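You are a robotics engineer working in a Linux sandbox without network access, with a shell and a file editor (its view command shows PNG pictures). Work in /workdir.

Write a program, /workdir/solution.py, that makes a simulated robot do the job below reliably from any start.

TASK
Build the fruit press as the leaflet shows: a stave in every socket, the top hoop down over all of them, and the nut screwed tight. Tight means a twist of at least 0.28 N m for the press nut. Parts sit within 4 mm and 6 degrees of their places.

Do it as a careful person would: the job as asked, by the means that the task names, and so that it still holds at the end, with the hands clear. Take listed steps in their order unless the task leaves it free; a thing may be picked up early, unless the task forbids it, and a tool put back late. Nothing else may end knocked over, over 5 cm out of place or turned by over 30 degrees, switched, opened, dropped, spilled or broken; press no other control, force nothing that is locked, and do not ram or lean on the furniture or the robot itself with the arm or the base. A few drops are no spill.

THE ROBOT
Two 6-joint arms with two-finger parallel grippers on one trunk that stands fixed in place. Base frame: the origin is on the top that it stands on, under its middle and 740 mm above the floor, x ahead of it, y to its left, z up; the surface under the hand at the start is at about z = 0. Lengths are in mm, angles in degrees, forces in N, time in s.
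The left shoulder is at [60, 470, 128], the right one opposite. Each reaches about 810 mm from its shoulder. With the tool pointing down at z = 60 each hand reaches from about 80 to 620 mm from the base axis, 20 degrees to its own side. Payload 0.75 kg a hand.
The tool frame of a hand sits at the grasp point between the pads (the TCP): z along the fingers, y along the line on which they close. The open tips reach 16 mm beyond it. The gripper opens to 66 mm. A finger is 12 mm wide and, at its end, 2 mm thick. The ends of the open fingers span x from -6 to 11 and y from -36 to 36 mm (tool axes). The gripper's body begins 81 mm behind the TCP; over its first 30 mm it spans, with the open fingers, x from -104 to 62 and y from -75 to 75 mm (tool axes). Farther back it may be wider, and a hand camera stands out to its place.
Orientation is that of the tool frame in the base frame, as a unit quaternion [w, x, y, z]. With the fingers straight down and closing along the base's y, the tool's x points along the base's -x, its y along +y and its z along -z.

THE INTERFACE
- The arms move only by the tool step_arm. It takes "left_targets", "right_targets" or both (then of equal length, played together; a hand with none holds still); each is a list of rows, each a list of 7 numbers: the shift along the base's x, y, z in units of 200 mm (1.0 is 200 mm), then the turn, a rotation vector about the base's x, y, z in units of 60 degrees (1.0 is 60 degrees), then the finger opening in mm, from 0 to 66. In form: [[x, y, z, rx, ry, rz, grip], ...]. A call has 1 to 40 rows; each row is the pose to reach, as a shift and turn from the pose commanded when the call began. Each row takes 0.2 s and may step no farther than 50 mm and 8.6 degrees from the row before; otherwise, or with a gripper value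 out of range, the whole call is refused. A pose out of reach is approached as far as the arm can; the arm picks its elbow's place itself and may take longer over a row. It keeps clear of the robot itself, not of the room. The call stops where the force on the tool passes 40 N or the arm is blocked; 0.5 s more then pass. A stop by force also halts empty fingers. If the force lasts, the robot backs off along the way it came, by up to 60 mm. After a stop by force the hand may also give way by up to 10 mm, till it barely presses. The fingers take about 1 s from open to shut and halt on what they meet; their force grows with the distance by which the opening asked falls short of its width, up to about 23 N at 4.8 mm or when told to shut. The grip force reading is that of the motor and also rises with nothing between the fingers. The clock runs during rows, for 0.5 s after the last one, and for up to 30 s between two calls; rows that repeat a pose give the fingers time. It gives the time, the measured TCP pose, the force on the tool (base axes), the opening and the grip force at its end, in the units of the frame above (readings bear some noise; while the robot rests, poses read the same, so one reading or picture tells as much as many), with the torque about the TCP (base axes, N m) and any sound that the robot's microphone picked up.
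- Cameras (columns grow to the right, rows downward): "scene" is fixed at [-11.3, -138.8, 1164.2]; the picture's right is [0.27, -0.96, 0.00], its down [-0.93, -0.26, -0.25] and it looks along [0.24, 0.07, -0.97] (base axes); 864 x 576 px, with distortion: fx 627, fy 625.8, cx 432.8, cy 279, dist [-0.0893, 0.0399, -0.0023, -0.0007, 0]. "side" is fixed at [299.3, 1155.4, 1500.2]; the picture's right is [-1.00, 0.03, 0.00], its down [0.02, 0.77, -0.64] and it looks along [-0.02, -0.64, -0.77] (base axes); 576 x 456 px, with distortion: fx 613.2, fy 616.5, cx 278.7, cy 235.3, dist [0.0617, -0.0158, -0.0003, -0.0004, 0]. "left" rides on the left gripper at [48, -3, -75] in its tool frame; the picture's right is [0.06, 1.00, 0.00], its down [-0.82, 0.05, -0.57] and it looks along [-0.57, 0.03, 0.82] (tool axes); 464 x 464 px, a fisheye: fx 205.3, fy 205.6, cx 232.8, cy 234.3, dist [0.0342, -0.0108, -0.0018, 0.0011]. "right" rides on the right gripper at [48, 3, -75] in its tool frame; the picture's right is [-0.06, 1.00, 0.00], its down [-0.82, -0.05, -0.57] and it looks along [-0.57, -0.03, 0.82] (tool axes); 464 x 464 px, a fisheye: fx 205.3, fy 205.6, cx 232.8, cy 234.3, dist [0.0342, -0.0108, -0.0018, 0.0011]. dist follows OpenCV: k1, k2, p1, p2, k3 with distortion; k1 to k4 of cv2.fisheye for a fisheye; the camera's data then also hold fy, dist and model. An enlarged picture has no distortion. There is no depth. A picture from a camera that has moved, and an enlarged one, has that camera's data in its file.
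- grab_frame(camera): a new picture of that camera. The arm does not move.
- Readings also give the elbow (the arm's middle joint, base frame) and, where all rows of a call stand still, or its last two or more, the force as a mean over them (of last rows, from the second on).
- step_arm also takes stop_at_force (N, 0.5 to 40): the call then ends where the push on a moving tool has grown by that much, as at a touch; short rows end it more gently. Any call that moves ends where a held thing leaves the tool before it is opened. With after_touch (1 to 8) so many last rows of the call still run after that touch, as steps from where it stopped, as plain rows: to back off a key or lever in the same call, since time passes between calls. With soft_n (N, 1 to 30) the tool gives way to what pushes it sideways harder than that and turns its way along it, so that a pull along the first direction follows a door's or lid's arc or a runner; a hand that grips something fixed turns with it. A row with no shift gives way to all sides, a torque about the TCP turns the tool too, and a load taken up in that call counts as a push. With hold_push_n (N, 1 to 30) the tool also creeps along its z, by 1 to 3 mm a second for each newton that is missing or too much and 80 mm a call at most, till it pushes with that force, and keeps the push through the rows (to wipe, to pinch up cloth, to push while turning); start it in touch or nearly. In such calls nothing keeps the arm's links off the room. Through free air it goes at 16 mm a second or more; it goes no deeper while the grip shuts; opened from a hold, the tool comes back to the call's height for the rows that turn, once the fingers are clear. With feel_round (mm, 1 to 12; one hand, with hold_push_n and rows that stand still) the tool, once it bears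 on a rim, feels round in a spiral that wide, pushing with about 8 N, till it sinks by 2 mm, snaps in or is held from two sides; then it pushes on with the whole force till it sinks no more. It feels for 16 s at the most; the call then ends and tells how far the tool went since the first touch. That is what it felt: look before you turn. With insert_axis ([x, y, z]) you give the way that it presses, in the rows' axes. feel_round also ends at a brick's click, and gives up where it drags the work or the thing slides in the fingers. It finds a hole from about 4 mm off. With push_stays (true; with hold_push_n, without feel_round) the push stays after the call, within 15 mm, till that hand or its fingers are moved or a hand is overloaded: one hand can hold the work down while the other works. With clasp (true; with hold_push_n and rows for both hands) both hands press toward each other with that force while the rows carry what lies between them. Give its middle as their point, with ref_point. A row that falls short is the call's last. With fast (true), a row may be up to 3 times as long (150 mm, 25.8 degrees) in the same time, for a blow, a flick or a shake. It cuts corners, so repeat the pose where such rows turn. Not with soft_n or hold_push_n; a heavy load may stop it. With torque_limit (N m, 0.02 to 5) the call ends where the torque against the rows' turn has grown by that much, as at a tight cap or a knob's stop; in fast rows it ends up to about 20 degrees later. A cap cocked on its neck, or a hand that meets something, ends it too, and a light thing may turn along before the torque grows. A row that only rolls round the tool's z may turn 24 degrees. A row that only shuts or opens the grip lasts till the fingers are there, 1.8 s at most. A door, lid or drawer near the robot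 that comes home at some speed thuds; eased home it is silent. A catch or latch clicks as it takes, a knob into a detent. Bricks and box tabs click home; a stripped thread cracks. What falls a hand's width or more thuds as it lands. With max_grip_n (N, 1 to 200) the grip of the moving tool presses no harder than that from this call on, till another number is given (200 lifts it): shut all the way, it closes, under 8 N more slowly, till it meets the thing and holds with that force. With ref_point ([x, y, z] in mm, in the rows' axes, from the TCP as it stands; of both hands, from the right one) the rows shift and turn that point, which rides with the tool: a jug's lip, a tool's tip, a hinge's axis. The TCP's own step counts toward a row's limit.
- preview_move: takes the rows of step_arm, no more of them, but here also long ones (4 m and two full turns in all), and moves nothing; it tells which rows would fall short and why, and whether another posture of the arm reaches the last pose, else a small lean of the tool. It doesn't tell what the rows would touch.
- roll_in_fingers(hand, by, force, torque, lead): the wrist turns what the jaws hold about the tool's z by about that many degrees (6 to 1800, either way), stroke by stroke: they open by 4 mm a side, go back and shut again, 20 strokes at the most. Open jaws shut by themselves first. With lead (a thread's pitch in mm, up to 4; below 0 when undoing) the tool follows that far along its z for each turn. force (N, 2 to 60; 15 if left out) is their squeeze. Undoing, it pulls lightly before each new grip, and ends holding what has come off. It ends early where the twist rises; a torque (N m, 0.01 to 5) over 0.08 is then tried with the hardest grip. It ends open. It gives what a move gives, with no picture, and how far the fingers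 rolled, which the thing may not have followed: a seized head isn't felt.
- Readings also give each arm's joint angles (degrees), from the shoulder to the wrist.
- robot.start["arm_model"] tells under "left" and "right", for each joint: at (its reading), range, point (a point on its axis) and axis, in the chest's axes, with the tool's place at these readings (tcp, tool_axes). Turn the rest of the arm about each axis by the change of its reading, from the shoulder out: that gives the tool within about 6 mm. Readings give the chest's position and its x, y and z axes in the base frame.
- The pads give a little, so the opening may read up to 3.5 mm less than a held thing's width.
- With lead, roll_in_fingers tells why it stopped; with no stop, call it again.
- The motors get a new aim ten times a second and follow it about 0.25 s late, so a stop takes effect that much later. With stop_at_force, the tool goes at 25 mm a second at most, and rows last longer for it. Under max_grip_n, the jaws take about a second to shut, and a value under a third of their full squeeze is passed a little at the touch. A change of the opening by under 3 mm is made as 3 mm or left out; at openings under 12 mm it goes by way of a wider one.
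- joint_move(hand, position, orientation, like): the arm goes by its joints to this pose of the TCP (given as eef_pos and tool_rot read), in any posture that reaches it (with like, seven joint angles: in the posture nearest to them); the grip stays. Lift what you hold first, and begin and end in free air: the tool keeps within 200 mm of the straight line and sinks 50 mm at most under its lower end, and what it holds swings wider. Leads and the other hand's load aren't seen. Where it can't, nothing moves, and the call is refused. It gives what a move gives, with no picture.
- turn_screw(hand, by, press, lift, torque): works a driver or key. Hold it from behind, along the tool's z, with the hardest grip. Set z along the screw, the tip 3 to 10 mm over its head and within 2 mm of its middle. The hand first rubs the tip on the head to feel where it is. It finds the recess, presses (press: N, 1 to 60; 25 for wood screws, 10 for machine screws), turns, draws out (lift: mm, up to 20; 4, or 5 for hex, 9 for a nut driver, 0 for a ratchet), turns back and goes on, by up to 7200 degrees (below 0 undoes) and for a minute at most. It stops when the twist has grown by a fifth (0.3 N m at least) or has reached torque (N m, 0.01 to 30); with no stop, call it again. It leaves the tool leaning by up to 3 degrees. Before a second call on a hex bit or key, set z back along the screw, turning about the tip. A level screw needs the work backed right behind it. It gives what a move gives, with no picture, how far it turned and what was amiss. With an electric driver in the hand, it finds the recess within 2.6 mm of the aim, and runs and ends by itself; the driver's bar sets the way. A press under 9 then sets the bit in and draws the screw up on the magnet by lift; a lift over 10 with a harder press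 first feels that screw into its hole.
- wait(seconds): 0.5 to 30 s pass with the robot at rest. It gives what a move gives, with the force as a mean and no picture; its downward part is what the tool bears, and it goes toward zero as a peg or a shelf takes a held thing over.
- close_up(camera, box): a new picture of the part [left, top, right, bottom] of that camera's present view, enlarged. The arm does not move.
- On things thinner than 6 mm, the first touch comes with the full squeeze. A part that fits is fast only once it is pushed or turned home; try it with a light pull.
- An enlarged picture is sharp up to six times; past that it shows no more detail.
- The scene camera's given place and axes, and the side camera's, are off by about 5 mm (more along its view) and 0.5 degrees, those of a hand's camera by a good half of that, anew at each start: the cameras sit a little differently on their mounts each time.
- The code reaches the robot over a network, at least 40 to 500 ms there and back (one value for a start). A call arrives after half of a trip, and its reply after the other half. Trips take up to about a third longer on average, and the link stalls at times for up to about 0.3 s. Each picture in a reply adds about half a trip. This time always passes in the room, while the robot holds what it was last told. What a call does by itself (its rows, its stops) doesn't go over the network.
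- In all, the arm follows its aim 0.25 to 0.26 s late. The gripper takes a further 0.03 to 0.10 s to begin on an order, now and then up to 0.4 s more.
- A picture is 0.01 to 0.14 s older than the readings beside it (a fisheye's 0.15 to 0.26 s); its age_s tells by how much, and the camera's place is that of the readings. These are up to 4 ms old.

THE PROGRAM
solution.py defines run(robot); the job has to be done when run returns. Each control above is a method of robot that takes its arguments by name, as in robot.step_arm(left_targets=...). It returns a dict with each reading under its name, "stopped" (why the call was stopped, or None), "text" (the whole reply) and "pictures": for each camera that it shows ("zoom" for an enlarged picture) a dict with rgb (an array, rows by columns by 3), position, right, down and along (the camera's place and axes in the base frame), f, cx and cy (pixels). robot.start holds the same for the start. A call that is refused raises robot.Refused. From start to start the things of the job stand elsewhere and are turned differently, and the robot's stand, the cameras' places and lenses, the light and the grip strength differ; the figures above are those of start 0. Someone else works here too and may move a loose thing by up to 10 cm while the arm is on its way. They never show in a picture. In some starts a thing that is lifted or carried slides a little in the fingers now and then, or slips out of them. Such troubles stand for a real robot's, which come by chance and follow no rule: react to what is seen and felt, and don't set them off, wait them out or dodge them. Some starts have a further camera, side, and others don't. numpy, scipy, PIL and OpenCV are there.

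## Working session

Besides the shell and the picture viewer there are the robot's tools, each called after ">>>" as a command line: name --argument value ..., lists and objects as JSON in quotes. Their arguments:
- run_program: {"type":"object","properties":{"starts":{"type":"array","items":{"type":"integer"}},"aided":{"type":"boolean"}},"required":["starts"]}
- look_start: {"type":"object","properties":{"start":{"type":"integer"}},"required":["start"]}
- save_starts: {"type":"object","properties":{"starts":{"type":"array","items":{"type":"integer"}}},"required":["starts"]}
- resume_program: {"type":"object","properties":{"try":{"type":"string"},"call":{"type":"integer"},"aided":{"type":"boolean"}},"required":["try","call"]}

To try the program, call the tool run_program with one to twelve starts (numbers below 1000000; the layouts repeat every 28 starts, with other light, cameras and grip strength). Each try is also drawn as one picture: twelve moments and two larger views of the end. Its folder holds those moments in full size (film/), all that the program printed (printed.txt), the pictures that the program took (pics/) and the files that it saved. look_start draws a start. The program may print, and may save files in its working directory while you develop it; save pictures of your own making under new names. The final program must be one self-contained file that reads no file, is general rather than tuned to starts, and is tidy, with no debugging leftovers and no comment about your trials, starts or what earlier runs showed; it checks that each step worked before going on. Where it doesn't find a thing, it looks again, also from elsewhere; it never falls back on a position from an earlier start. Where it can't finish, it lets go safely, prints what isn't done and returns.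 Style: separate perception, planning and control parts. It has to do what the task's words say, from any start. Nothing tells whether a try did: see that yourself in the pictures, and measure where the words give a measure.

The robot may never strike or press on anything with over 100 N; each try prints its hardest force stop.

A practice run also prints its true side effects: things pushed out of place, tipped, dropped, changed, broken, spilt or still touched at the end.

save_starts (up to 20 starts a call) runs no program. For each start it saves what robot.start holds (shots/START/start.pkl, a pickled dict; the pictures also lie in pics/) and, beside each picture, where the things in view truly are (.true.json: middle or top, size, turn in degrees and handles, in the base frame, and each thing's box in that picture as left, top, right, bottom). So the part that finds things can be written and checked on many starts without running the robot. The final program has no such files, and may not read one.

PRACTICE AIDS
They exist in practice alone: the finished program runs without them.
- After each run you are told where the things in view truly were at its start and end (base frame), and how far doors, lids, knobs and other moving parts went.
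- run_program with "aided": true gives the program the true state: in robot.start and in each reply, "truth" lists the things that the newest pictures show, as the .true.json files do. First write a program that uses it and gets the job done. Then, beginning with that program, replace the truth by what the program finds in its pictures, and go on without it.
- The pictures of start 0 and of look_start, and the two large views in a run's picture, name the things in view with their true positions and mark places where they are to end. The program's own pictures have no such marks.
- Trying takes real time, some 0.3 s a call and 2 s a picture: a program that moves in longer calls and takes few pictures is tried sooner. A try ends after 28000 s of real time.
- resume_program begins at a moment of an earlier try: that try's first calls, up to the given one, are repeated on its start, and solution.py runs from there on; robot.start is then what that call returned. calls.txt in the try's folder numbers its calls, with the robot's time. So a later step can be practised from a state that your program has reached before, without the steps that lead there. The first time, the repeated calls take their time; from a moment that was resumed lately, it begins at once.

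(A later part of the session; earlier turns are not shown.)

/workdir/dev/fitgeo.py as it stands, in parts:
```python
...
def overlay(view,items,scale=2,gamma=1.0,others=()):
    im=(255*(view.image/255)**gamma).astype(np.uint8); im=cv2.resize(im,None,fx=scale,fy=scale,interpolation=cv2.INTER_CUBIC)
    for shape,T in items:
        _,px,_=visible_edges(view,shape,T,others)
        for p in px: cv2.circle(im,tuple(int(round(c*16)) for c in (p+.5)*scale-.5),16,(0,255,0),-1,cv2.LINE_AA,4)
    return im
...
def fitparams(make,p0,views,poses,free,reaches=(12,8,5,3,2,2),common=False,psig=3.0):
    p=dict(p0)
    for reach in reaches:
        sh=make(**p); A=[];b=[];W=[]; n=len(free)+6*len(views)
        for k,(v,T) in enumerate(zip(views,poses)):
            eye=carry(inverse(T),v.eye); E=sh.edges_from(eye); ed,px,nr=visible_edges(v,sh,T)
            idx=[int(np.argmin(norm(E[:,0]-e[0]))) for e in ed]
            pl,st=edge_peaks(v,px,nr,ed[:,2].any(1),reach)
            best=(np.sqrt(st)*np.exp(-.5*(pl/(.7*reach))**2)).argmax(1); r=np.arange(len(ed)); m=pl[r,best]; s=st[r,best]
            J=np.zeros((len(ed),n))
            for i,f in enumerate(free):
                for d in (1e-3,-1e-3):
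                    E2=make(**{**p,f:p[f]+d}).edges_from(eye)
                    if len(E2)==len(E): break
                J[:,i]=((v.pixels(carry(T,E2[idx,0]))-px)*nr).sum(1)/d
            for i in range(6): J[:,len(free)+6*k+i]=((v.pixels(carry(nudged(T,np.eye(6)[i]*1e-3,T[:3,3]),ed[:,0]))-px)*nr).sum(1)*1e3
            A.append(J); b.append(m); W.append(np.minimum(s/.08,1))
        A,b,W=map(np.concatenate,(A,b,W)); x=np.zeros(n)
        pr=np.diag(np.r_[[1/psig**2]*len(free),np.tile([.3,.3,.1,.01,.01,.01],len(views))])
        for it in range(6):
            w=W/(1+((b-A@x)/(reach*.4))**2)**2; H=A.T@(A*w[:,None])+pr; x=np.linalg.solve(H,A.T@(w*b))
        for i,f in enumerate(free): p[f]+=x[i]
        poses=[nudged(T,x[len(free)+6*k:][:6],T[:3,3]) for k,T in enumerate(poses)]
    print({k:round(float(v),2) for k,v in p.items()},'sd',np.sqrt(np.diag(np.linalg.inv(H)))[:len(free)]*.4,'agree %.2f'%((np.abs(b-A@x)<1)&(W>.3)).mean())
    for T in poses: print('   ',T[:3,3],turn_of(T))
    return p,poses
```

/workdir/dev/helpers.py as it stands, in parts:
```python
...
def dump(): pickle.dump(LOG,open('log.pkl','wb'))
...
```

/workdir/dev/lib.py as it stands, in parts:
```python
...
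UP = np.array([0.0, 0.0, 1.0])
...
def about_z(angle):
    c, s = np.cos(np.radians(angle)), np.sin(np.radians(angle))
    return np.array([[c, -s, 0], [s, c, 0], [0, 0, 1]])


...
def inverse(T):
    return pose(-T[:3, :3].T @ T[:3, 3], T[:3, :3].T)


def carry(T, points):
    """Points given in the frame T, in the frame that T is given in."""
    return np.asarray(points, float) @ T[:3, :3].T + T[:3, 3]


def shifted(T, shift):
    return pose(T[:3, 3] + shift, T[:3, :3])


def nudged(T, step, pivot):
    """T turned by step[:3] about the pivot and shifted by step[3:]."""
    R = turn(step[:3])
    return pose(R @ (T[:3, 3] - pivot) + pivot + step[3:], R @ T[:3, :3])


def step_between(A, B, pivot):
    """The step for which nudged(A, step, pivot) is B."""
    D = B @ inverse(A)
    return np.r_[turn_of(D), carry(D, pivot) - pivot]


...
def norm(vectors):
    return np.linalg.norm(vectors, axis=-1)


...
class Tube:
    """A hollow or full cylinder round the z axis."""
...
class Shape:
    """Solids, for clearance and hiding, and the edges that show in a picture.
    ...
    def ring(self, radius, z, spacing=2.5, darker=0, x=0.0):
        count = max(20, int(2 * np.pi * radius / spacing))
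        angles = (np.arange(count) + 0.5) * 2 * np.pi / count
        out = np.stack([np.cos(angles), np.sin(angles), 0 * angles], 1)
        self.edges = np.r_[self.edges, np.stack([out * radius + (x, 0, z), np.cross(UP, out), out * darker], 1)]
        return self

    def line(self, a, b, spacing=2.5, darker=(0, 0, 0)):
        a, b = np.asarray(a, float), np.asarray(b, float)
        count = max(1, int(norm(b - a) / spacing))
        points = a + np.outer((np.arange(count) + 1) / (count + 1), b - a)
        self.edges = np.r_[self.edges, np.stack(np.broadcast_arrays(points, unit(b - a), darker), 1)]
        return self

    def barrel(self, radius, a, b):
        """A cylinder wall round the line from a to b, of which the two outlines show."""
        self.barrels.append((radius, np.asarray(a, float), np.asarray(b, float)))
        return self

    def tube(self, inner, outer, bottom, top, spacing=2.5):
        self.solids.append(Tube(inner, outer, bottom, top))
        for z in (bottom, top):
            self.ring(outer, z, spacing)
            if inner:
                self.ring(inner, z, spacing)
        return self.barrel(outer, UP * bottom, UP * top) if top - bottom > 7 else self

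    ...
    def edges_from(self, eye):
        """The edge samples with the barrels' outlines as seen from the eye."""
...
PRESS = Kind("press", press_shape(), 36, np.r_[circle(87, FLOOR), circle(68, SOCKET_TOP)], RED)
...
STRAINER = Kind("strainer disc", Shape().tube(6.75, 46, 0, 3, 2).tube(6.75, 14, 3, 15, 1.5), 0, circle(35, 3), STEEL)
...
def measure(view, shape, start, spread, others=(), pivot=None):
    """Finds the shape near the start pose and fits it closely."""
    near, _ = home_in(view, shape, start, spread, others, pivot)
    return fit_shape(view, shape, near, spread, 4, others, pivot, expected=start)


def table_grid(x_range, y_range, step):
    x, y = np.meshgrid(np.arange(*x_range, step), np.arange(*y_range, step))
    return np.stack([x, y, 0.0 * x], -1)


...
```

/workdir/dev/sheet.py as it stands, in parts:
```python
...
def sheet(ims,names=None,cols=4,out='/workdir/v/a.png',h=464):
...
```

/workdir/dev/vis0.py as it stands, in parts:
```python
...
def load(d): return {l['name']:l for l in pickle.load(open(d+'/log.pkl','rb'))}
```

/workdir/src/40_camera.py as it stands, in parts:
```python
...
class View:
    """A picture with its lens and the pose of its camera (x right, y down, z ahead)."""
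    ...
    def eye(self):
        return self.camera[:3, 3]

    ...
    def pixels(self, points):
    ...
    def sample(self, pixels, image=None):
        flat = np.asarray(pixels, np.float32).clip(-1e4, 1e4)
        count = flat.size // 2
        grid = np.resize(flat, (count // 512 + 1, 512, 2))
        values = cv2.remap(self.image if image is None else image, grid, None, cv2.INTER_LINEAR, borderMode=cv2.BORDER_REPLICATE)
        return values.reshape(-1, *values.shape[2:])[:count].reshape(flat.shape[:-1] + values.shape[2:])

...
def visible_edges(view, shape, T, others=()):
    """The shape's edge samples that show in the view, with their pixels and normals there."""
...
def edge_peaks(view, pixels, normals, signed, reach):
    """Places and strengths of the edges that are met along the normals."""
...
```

>>> run_program --starts '[0]'

```text
start 0: the program ran to its end; ended at 123 s after 65 calls; force stops 0; side effects: none; picture: runs/010_start0/film.png
truly, at the start (base frame, mm): strainer disc middle [209.0, -312.0, 8.0], turned 72.0 degrees; lower hoop middle [566.0, 356.0, 10.0], turned -77.0 degrees; top hoop middle [383.0, -408.0, 10.0], turned 129.0 degrees; oak stave middle [266.0, 167.0, 61.0], turned 6.0 degrees; oak stave middle [311.0, 171.0, 61.0], turned 6.0 degrees; oak stave middle [356.0, 176.0, 61.0], turned 6.0 degrees; oak stave middle [401.0, 180.0, 61.0], turned 6.0 degrees; oak stave middle [446.0, 185.0, 61.0], turned 6.0 degrees; oak stave middle [197.0, 261.0, 61.0], turned -3.0 degrees; oak stave middle [242.0, 258.0, 61.0], turned -3.0 degrees; oak stave middle [287.0, 256.0, 61.0], turned -3.0 degrees; oak stave middle [331.0, 254.0, 61.0], turned -3.0 degrees; oak stave middle [376.0, 251.0, 61.0],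 turned -3.0 degrees; press plate middle [133.0, -102.0, 13.0], turned 142.0 degrees; press block middle [136.0, 21.0, 20.0], turned -13.0 degrees; press block middle [462.0, -159.0, 20.0], turned -115.0 degrees
truly, at the end (base frame, mm): strainer disc middle [310.0, 30.0, 48.0], turned 81.0 degrees; lower hoop middle [566.0, 356.0, 10.0], turned -77.0 degrees; top hoop middle [383.0, -408.0, 10.0], turned 129.0 degrees; oak stave middle [266.0, 167.0, 61.0], turned 6.0 degrees; oak stave middle [311.0, 171.0, 61.0], turned 6.0 degrees; oak stave middle [356.0, 176.0, 61.0], turned 6.0 degrees; oak stave middle [401.0, 180.0, 61.0], turned 6.0 degrees; oak stave middle [446.0, 185.0, 61.0], turned 6.0 degrees; oak stave middle [197.0, 261.0, 61.0], turned -3.0 degrees; oak stave middle [242.0, 258.0, 61.0], turned -3.0 degrees; oak stave middle [287.0, 256.0, 61.0], turned -3.0 degrees; oak stave middle [331.0, 254.0, 61.0], turned -3.0 degrees; oak stave middle [376.0, 251.0, 61.0], turned -3.0 degrees; press plate middle [133.0, -102.0, 13.0], turned 142.0 degrees; press block middle [136.0, 21.0, 20.0], turned -13.0 degrees; press block middle [462.0, -159.0, 20.0], turned -115.0 degrees
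  0.24 -0.12  0.08 -0.07 -0.35] t=32
  press 0.94 729 [-0.13  0.11 -0.22  0.82 -0.03  0.39]
[ 0.49  0.02 -0.89 -0.81  1.42 -1.99  0.11  0.99  0.22  0.18  0.1  -0.03 -0.08  0.18 -0.23 -0.01 -0.14  0.39  0.03  5.07 -2.48 -1.56]
[[-0.02  0.06 -0.    0.03 -0.1  -0.02]
 [-0.04 -0.04 -0.06 -0.2   0.02 -0.17]]
  go 25 rows plan 0.1s None [-0.06 -0.12  0.25 -0.18  0.02  0.  ] t=41
right fingers 1.00 [-0.01 -0.    0.01  2.94 -1.04  6.39]
  go 18 rows plan 0.0s None [-0.12  0.48 -0.55 -0.1   0.43 -0.  ] t=50
  press 0.92 708 [ 0.38 -2.16  1.32 10.48 -2.59  1.38]
  go 15 rows plan 0.1s None [ 0.15 -0.61  0.44  0.04 -0.57  0.03] t=58
  press 0.90 699 [-0.15  0.27  0.27  0.87 -0.94 -0.44]
  go 16 rows plan 0.1s None [-0.08 -0.03 -0.12  0.26  0.04 -0.17] t=65
  press 0.91 702 [-0.22 -0.58 -0.3  -0.36  0.38 -0.74]
  go 13 rows plan 0.0s None [ 0.26 -0.28  0.72 -0.33 -0.08  0.42] t=72
  press 0.92 707 [ 0.2   0.09 -0.34 -0.02  0.69  0.35]
[-0.25  0.84 -1.01 -1.54 -0.83 -1.72 -0.14  1.06  0.3   0.28 -0.14 -0.21 -0.07  0.47  0.06 -0.05  0.2   0.04 -0.02 -4.97 -5.44 -1.22]
[[ 0.11 -0.11  0.11 -0.11 -0.06  0.12]
 [ 0.07 -0.2  -0.01 -0.02  0.05 -0.01]]
  go 15 rows plan 0.0s None [ 0.79  0.29 -0.18 -0.44 -0.02  0.88] t=79
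strainer 0.89 [ 0.39  0.1   0.   -2.29  2.13 -2.8 ]
 before trim [-0.25 -0.01 -0.16  0.04  0.08 -0.09]
 trim True [-0.25 -0.01 -0.16  0.04  0.08 -0.09] 0.0
strainer 0.83 [ 0.12 -0.13 -0.    0.54  0.16  0.76]
 before trim [-0.14 -0.14 -0.12  0.5   0.05  0.3 ]
 trim True [-0.14 -0.14 -0.12  0.5   0.05  0.3 ] 0.0
width 25.5 22.9 [-0.09 -0.35 -0.37  1.22  1.    1.01]
held 0.83 [-0.03 -0.27  0.   -1.85  0.04 -0.58] 25.5
  go 26 rows plan 0.2s None [ 0.36  0.01  0.52 -0.17 -0.25  0.43] t=97
held 0.82 [-0.02 -0.02  0.01  0.01  0.01 -0.11] 25.5
  press 0.97 338 [ 0.24  0.06 -0.1  -1.16  2.82  0.03]
 before trim [ 0.09 -0.12  0.19  0.09  0.05 -0.87]
 trim True [ 0.09 -0.12  0.19  0.09  0.05 -0.87] 0.0
hover [ -0.39  -0.65 192.9 ] lean 0.5 [17.6, 31.7, 11.9] None
entry [ -0.2    0.16 174.57] lean 1.1 [-1.1, -4.1, 2.3] None
held 0.77 [ 0.04 -0.01 -0.01  0.05  0.12  0.02] 25.5
down 150 [  0.52  -1.44 151.01] lean 0.4 [15.6, 29.9, 7.1] None
held 0.81 [ 0.16  0.   -0.03  0.05  0.14 -0.02] 25.5
down 110 [ -0.92  -0.92 111.49] lean 0.2 [2.4, 2.4, 6.7] None
held 0.81 [ 0.05  0.03 -0.01  0.06  0.1  -0.05] 25.5
down 95 [-0.25 -1.51 94.71] lean 0.1 [2.6, 5.8, 6.0] None
held 0.79 [ 0.11 -0.02 -0.02  0.06  0.12 -0.06] 25.5
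open [-0.68 -2.37 93.92] lean 0.3 [-3.2, -6.4, -6.9] None
```

```bash
cd /workdir; head -12 runs/010_start0/printed.txt; cat > dev/dv.py <<'E'
import sys; sys.path.insert(0,'/workdir/dev')
from fitgeo import *; import pickle,glob
def mkview(e):
    c=e['camera']; v=View(dict(right=c[:3,0],down=c[:3,1],along=c[:3,2],position=c[:3,3],rgb=e['image'],f=e['focal'][0],fy=e['focal'][1],cx=e['centre'][0],cy=e['centre'][1],model=e['lens'],dist=e['distortion'])); return v
def getlog(n,start=None): return pickle.load(open(glob.glob('/workdir/runs/%03d_start%s/log.pkl'%(n,'*' if start is None else start))[0],'rb'))
E
cd dev; python3 - <<'E'
from dv import *
L=getlog(10); print([(i,e['name']) for i,e in enumerate(L)])
sheet([L[i]['image'] for i in(2,3,6,9,26,28,30,31,33,36,37,38)],cols=4,h=464)
E
```

```text
left fingers 1.00 [ 0.09  0.01 -0.17 -0.9   1.4  -0.11]
  go 12 rows plan 0.0s None [-0.06 -0.13 -0.01 -0.02  0.14 -0.  ] t=10
  press 0.91 698 [-0.07  1.94  2.41  1.28  0.75  0.83]
  go 15 rows plan 0.1s None [ 0.04 -0.07  0.26  0.27 -0.24 -0.26] t=19
  press 0.92 703 [-0.35  0.08  0.28  0.52 -0.98  0.99]
  go 16 rows plan 0.1s None [ 0.14  0.16 -0.19 -0.39 -0.02  0.58] t=26
  press 0.92 712 [-0.38 -0.07 -0.36 -1.04 -0.16 -0.65]
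  go 13 rows plan 0.0s None [-0.13  0.24 -0.12  0.08 -0.07 -0.35] t=32
  press 0.94 729 [-0.13  0.11 -0.22  0.82 -0.03  0.39]
[ 0.49  0.02 -0.89 -0.81  1.42 -1.99  0.11  0.99  0.22  0.18  0.1  -0.03 -0.08  0.18 -0.23 -0.01 -0.14  0.39  0.03  5.07 -2.48 -1.56]
[[-0.02  0.06 -0.    0.03 -0.1  -0.02]
 [-0.04 -0.04 -0.06 -0.2   0.02 -0.17]]
[(0, 'fingers'), (1, 'press'), (2, 'zpress'), (3, 'ztop'), (4, 'press'), (5, 'zpress'), (6, 'ztop'), (7, 'press'), (8, 'zpress'), (9, 'ztop'), (10, 'press'), (11, 'zpress'), (12, 'ztop'), (13, 'fingers'), (14, 'press'), (15, 'zpress'), (16, 'ztop'), (17, 'press'), (18, 'zpress'), (19, 'ztop'), (20, 'press'), (21, 'zpress'), (22, 'ztop'), (23, 'press'), (24, 'zpress'), (25, 'ztop'), (26, 'strainer'), (27, 'strainer'), (28, 'held'), (29, 'held'), (30, 'press'), (31, 'ztop'), (32, 'held'), (33, 'held'), (34, 'held'), (35, 'held'), (36, 'after'), (37, 'after')]Traceback (most recent call last):
  File "<stdin>", line 3, in <module>
IndexError: list index out of range
```

View /workdir/v/a.png

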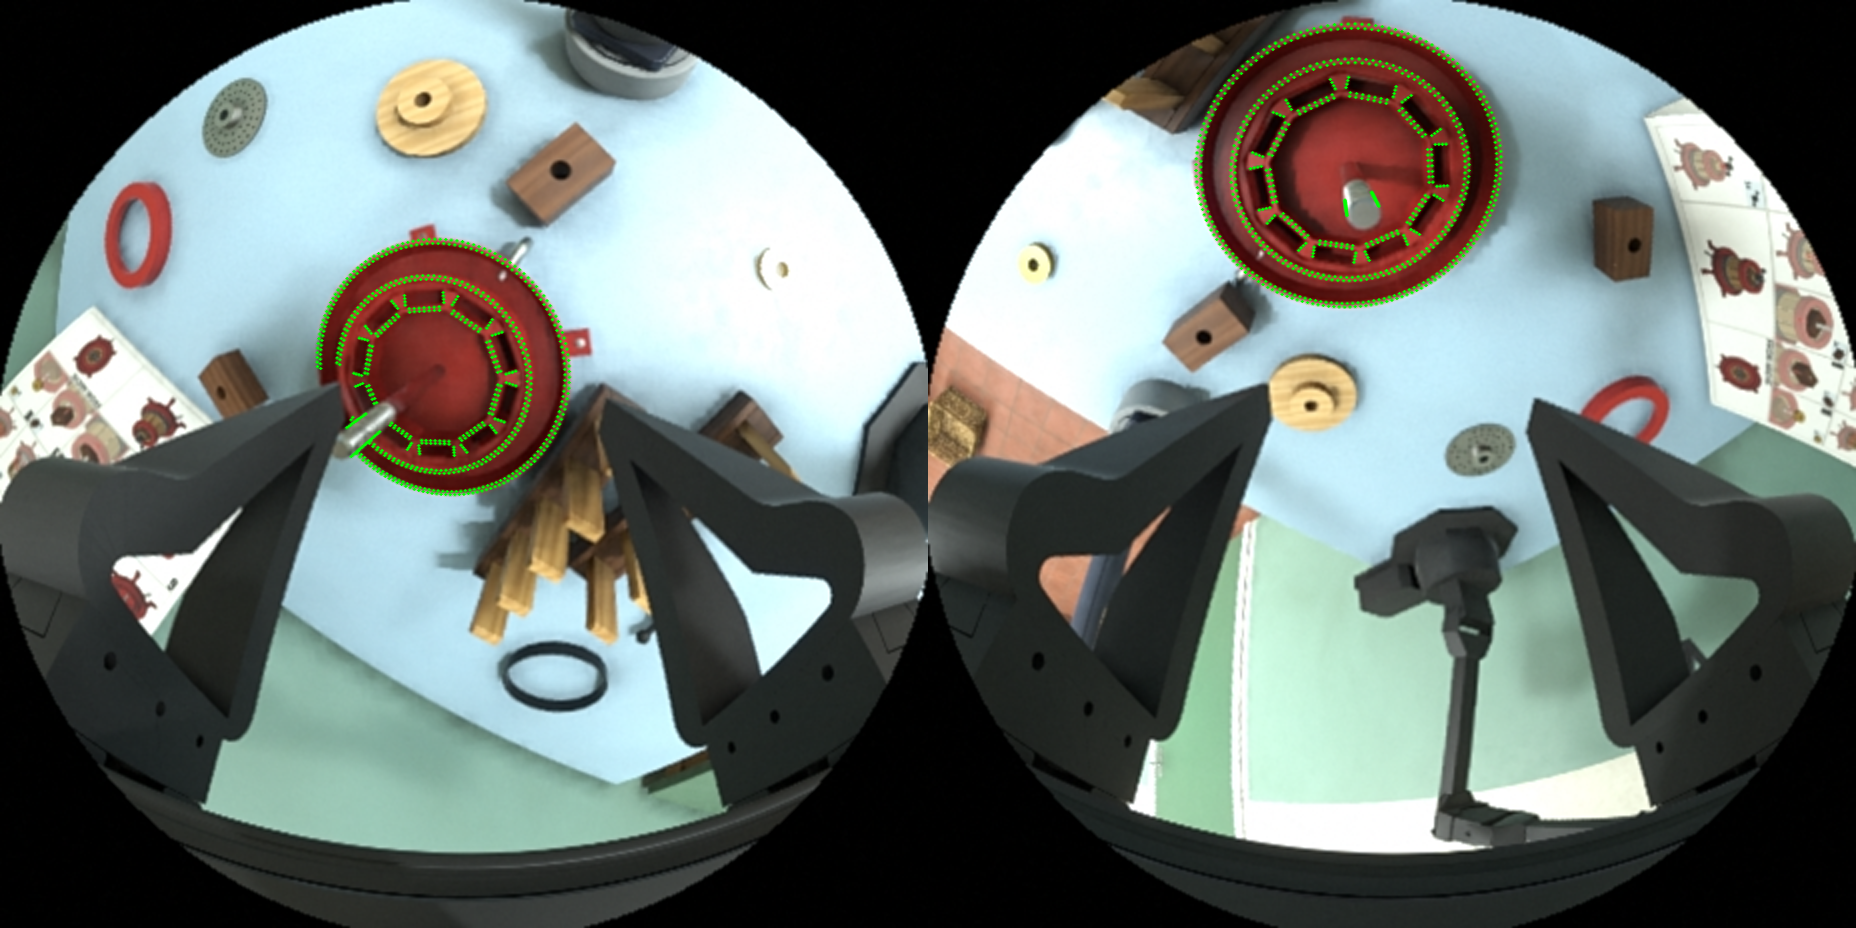

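```bash
cd /workdir/dev; python3 - <<'E'
from dv import *
L=getlog(10)
sheet([L[i]['image'] for i in(2,3,6,9,26,28,30,31,32,35,36,37)],cols=4,h=400)
E
```

```text
(no output)
```

View /workdir/v/a.png

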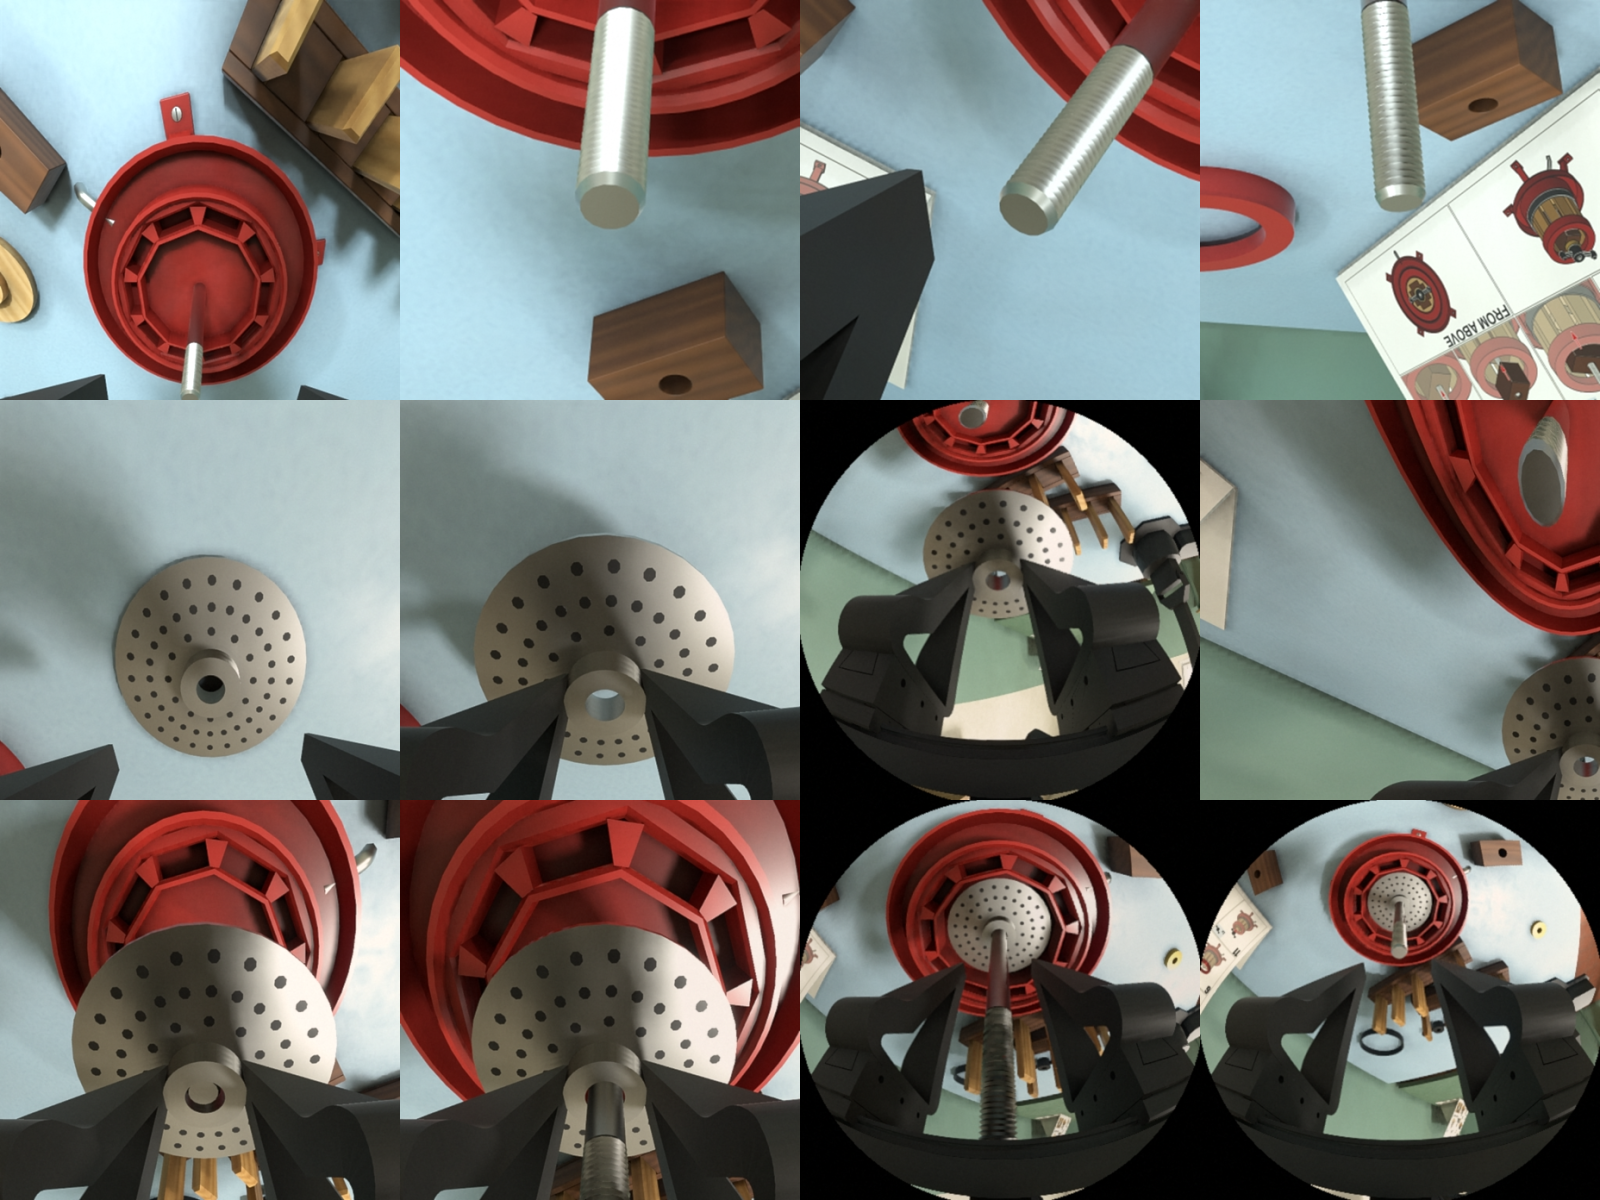

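```bash
cd /workdir/dev; cat > fit4.py <<'E'
from dv import *
L=getlog(10)
for i in(36,37):
    v=mkview(L[i]); P=L[30]['pose']; f=measure(v,PRESS.shape,P,(1,1,1,4,4,4),[(STRAINER.shape,shifted(P,UP*38))],pivot=carry(P,(0,0,60)))
    g=measure(v,Shape().tube(6.75,46,0,3,2).tube(6.75,14,3,15,1.5),shifted(f.pose,UP*38),(.5,.5,.01,1,1,4)); print('%.2f %.2f'%(f.support,g.support),(inverse(f.pose)@g.pose)[:3,3])
# zoomed press views: pose by press fit, then spindle top from the paired top view
Z=[];PZ=[];TV=[]
for i,e in enumerate(L):
    if e['name']=='zpress':
        v=mkview(e); P=e['pose']; f=measure(v,PRESS.shape,P,(.5,.5,.5,2,2,2),pivot=carry(P,(0,0,60))); print(i,'%.2f'%f.support,step_between(P,f.pose,carry(P,(0,0,60))))
        Z.append(v); PZ.append(f.pose); TV.append(mkview(L[i+1]))
def top(z=186,r=4.8,R=6,c=1.2,t=42): return Shape(Tube(0,R,0,z-c)).ring(r,z,.7).ring(R,z-c,.7).ring(R,z-t,1).barrel(R,UP*(z-t+2),UP*(z-3))
pickle.dump((Z,PZ,TV),open('/tmp/z10.pkl','wb'))
ims=[overlay(v,[(top(),T)],1) for v,T in zip(TV,PZ)]
# rectified ground plane
for k in(0,2,4,6):
    v,T=Z[k],PZ[k]; g=table_grid((-140,140),(-140,140),280/464)+UP*4; ims.append(v.sample(v.pixels(carry(T,g))).astype(np.uint8))
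sheet(ims,cols=4,h=400)
E
python3 fit4.py
```

```text
0.80 0.83 [-0.7  -0.69 32.16]
0.93 0.81 [-0.89 -0.8  34.92]
2 0.97 [0.15 0.04 0.04 0.48 0.19 0.84]
5 0.97 [ 0.11  0.19  0.03 -0.13  0.66  0.71]
8 0.94 [-0.02 -0.    0.02  0.44  0.13  0.73]
11 0.96 [-0.06  0.06  0.07  0.1  -0.31  0.95]
15 0.99 [ 0.13  0.11  0.22 -0.32  0.45  0.76]
18 0.97 [ 0.17  0.26  0.1  -0.6  -0.42  0.97]
21 0.96 [-0.06 -0.26  0.04 -0.48  0.48  0.84]
24 0.97 [ 0.04 -0.03  0.04  0.22  0.2   0.99]
```

View /workdir/v/a.png

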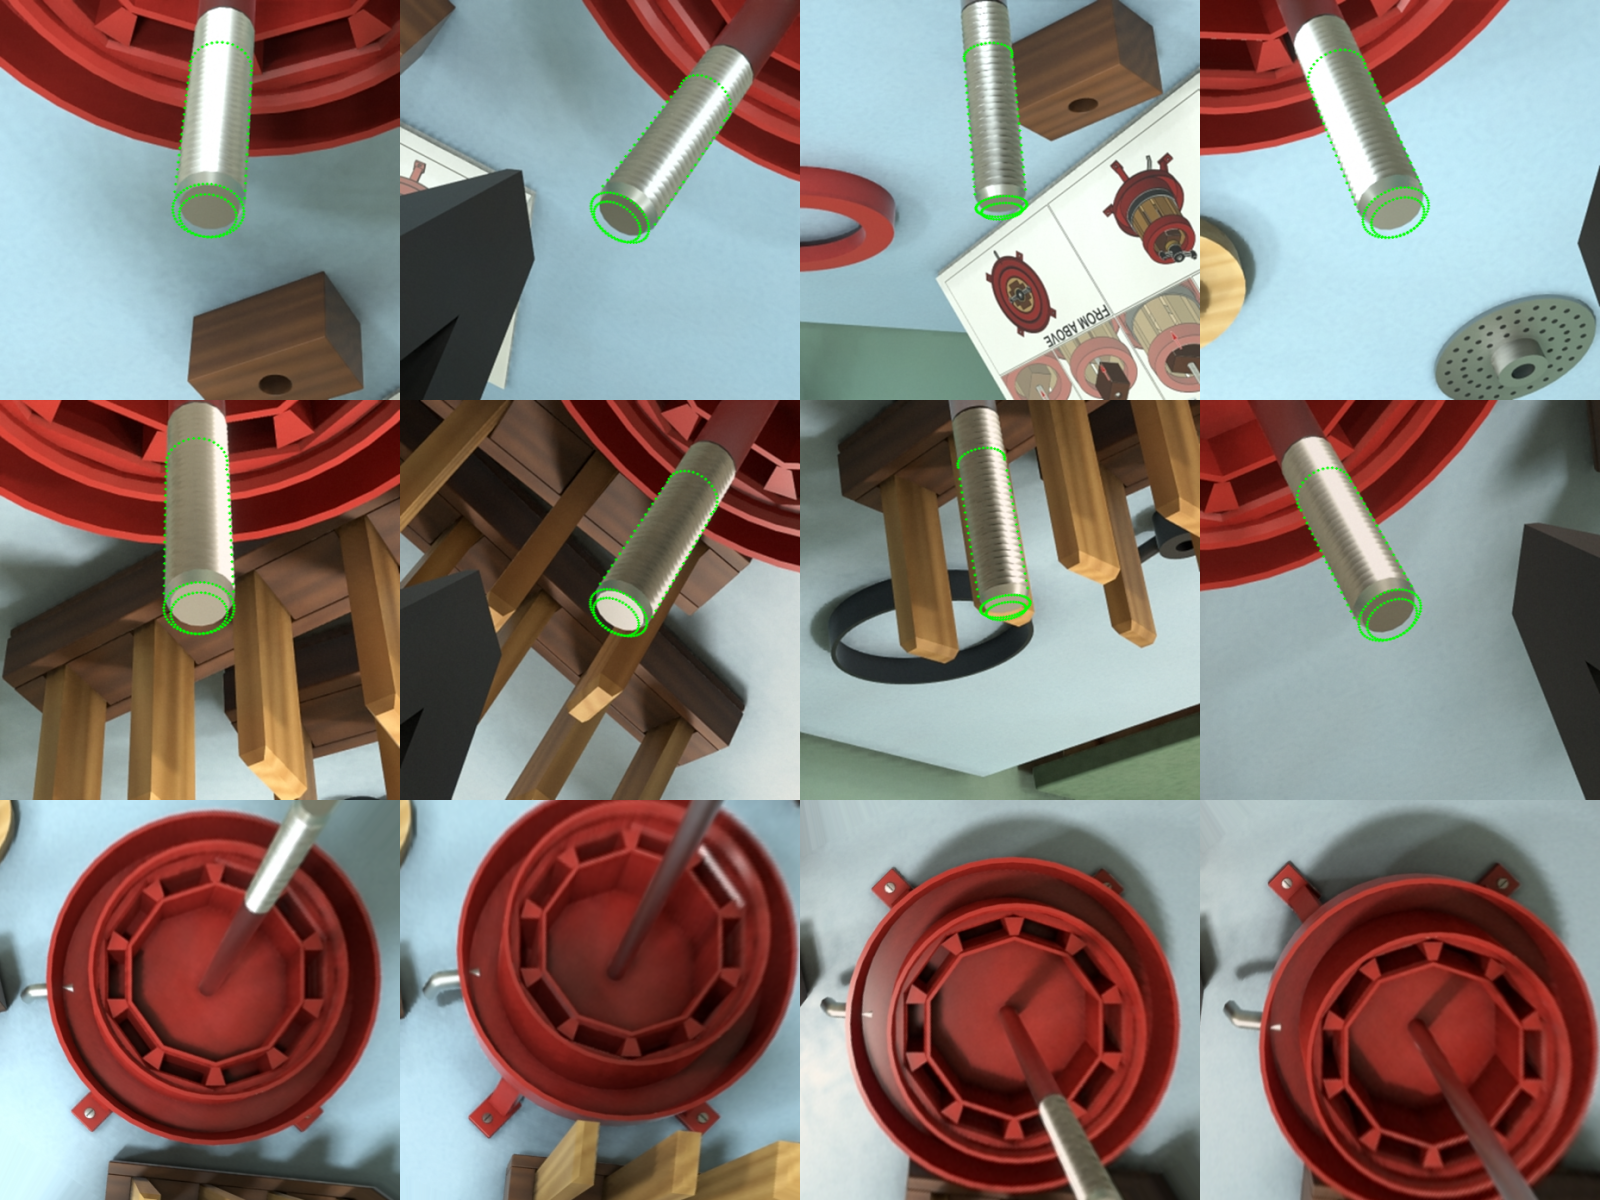

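```bash
cd /workdir/dev; cat > fit5.py <<'E'
from dv import *
Z,PZ,TV=pickle.load(open('/tmp/z10.pkl','rb'))
def joint(make,p0,groups,poses,free,reaches=(8,5,3,2,2),psig=3.0):
    p=dict(p0)
    for reach in reaches:
        A=[];b=[];W=[]; n=len(free)+6*len(groups)
        for k,(vs,T) in enumerate(zip(groups,poses)):
          for m,v in enumerate(vs):
            sh=make(m,**p); eye=carry(inverse(T),v.eye); E=sh.edges_from(eye); ed,px,nr=visible_edges(v,sh,T)
            idx=[int(np.argmin(norm(E[:,0]-e[0]))) for e in ed]
            pl,st=edge_peaks(v,px,nr,ed[:,2].any(1),reach)
            best=(np.sqrt(st)*np.exp(-.5*(pl/(.7*reach))**2)).argmax(1); r=np.arange(len(ed)); mm=pl[r,best]; s=st[r,best]
            J=np.zeros((len(ed),n))
            for i,f in enumerate(free):
                for d in (1e-3,-1e-3):
                    E2=make(m,**{**p,f:p[f]+d}).edges_from(eye)
                    if len(E2)==len(E): break
                J[:,i]=((v.pixels(carry(T,E2[idx,0]))-px)*nr).sum(1)/d
            for i in range(6): J[:,len(free)+6*k+i]=((v.pixels(carry(nudged(T,np.eye(6)[i]*1e-3,T[:3,3]),ed[:,0]))-px)*nr).sum(1)*1e3
            A.append(J); b.append(mm); W.append(np.minimum(s/.08,1))
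        A,b,W=map(np.concatenate,(A,b,W)); x=np.zeros(n)
        pr=np.diag(np.r_[[1/psig**2]*len(free),np.tile([.3,.3,.1,.01,.01,.01],len(groups))])
        for it in range(6):
            w=W/(1+((b-A@x)/(reach*.4))**2)**2; H=A.T@(A*w[:,None])+pr; x=np.linalg.solve(H,A.T@(w*b))
        for i,f in enumerate(free): p[f]+=x[i]
        poses=[nudged(T,x[len(free)+6*k:][:6],T[:3,3]) for k,T in enumerate(poses)]
    print({k:round(float(v),2) for k,v in p.items()},'sd',np.sqrt(np.diag(np.linalg.inv(H)))[:len(free)]*.4,'agree %.2f'%((np.abs(b-A@x)<1)&(W>.3)).mean())
    return p,poses
def make(m,ro,ri,rz,co,ci,cz,di,do,dz,sz,hw,s0,s1,z,r,R,c,fr,fw,fz):
    if m: return Shape(Tube(0,R,0,z-c)).ring(r,z,.7).ring(R,z-c,.7).barrel(R,UP*(z-45),UP*(z-3))
    sh=Shape(Tube(0,ro,26,31),Tube(ri,ro,26,rz),Tube(ci,co,31,cz),Tube(0,6,31,z))
    sh.ring(ro,rz,3).ring(ri,rz,3,darker=-1).ring(co,cz,3,darker=1).ring(ci,cz,3,darker=-1)
    for k in range(10):
        M=about_z(36*k)
        for rad,side in((di,-1),(do,1)): sh.line(M@(rad,-14,dz),M@(rad,14,dz),3,side*M[:,0])
        for side in(-1,1): sh.line(M@(s0,hw*side,sz),M@(s1,hw*side,sz),2,-side*M[:,1])
    for k in range(4):
        M=about_z(45+90*k); sh.line(M@(fr,-fw,fz),M@(fr,fw,fz),1.5)
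        for side in(-1,1): sh.line(M@(fr-14,fw*side,fz),M@(fr,fw*side,fz),1.5)
    return sh
p0=dict(ro=101.2,ri=98.1,rz=45.8,co=75,ci=72.4,cz=58,di=49.7,do=52.1,dz=52,sz=51,hw=14.5,s0=52.6,s1=64.4,z=184.6,r=4.8,R=6,c=2,fr=123,fw=9,fz=3)
p,poses=joint(make,p0,list(zip(Z,TV)),PZ,[k for k in p0 if k not in('ro','rz','s0','s1')],reaches=(4,3,2,2,2))
sheet([overlay(v,[(make(1,**p),T)],1) for v,T in zip(TV[:4],poses)]+[overlay(v,[(make(0,**p),T)],1) for v,T in zip(Z[4:],poses[4:])],cols=4,h=464)
E
python3 fit5.py
```

```text
{'ro': 101.2, 'ri': 98.03, 'rz': 45.8, 'co': 75.02, 'ci': 72.33, 'cz': 58.11, 'di': 49.69, 'do': 52.12, 'dz': 52.11, 'sz': 51.02, 'hw': 14.48, 's0': 52.6, 's1': 64.4, 'z': 183.93, 'r': 5.02, 'R': 6.03, 'c': 1.09, 'fr': 122.47, 'fw': 8.92, 'fz': -0.42} sd [0.01 0.01 0.01 0.02 0.01 0.01 0.03 0.03 0.01 0.04 0.01 0.   0.01 0.04 0.04 0.1 ] agree 0.90
```

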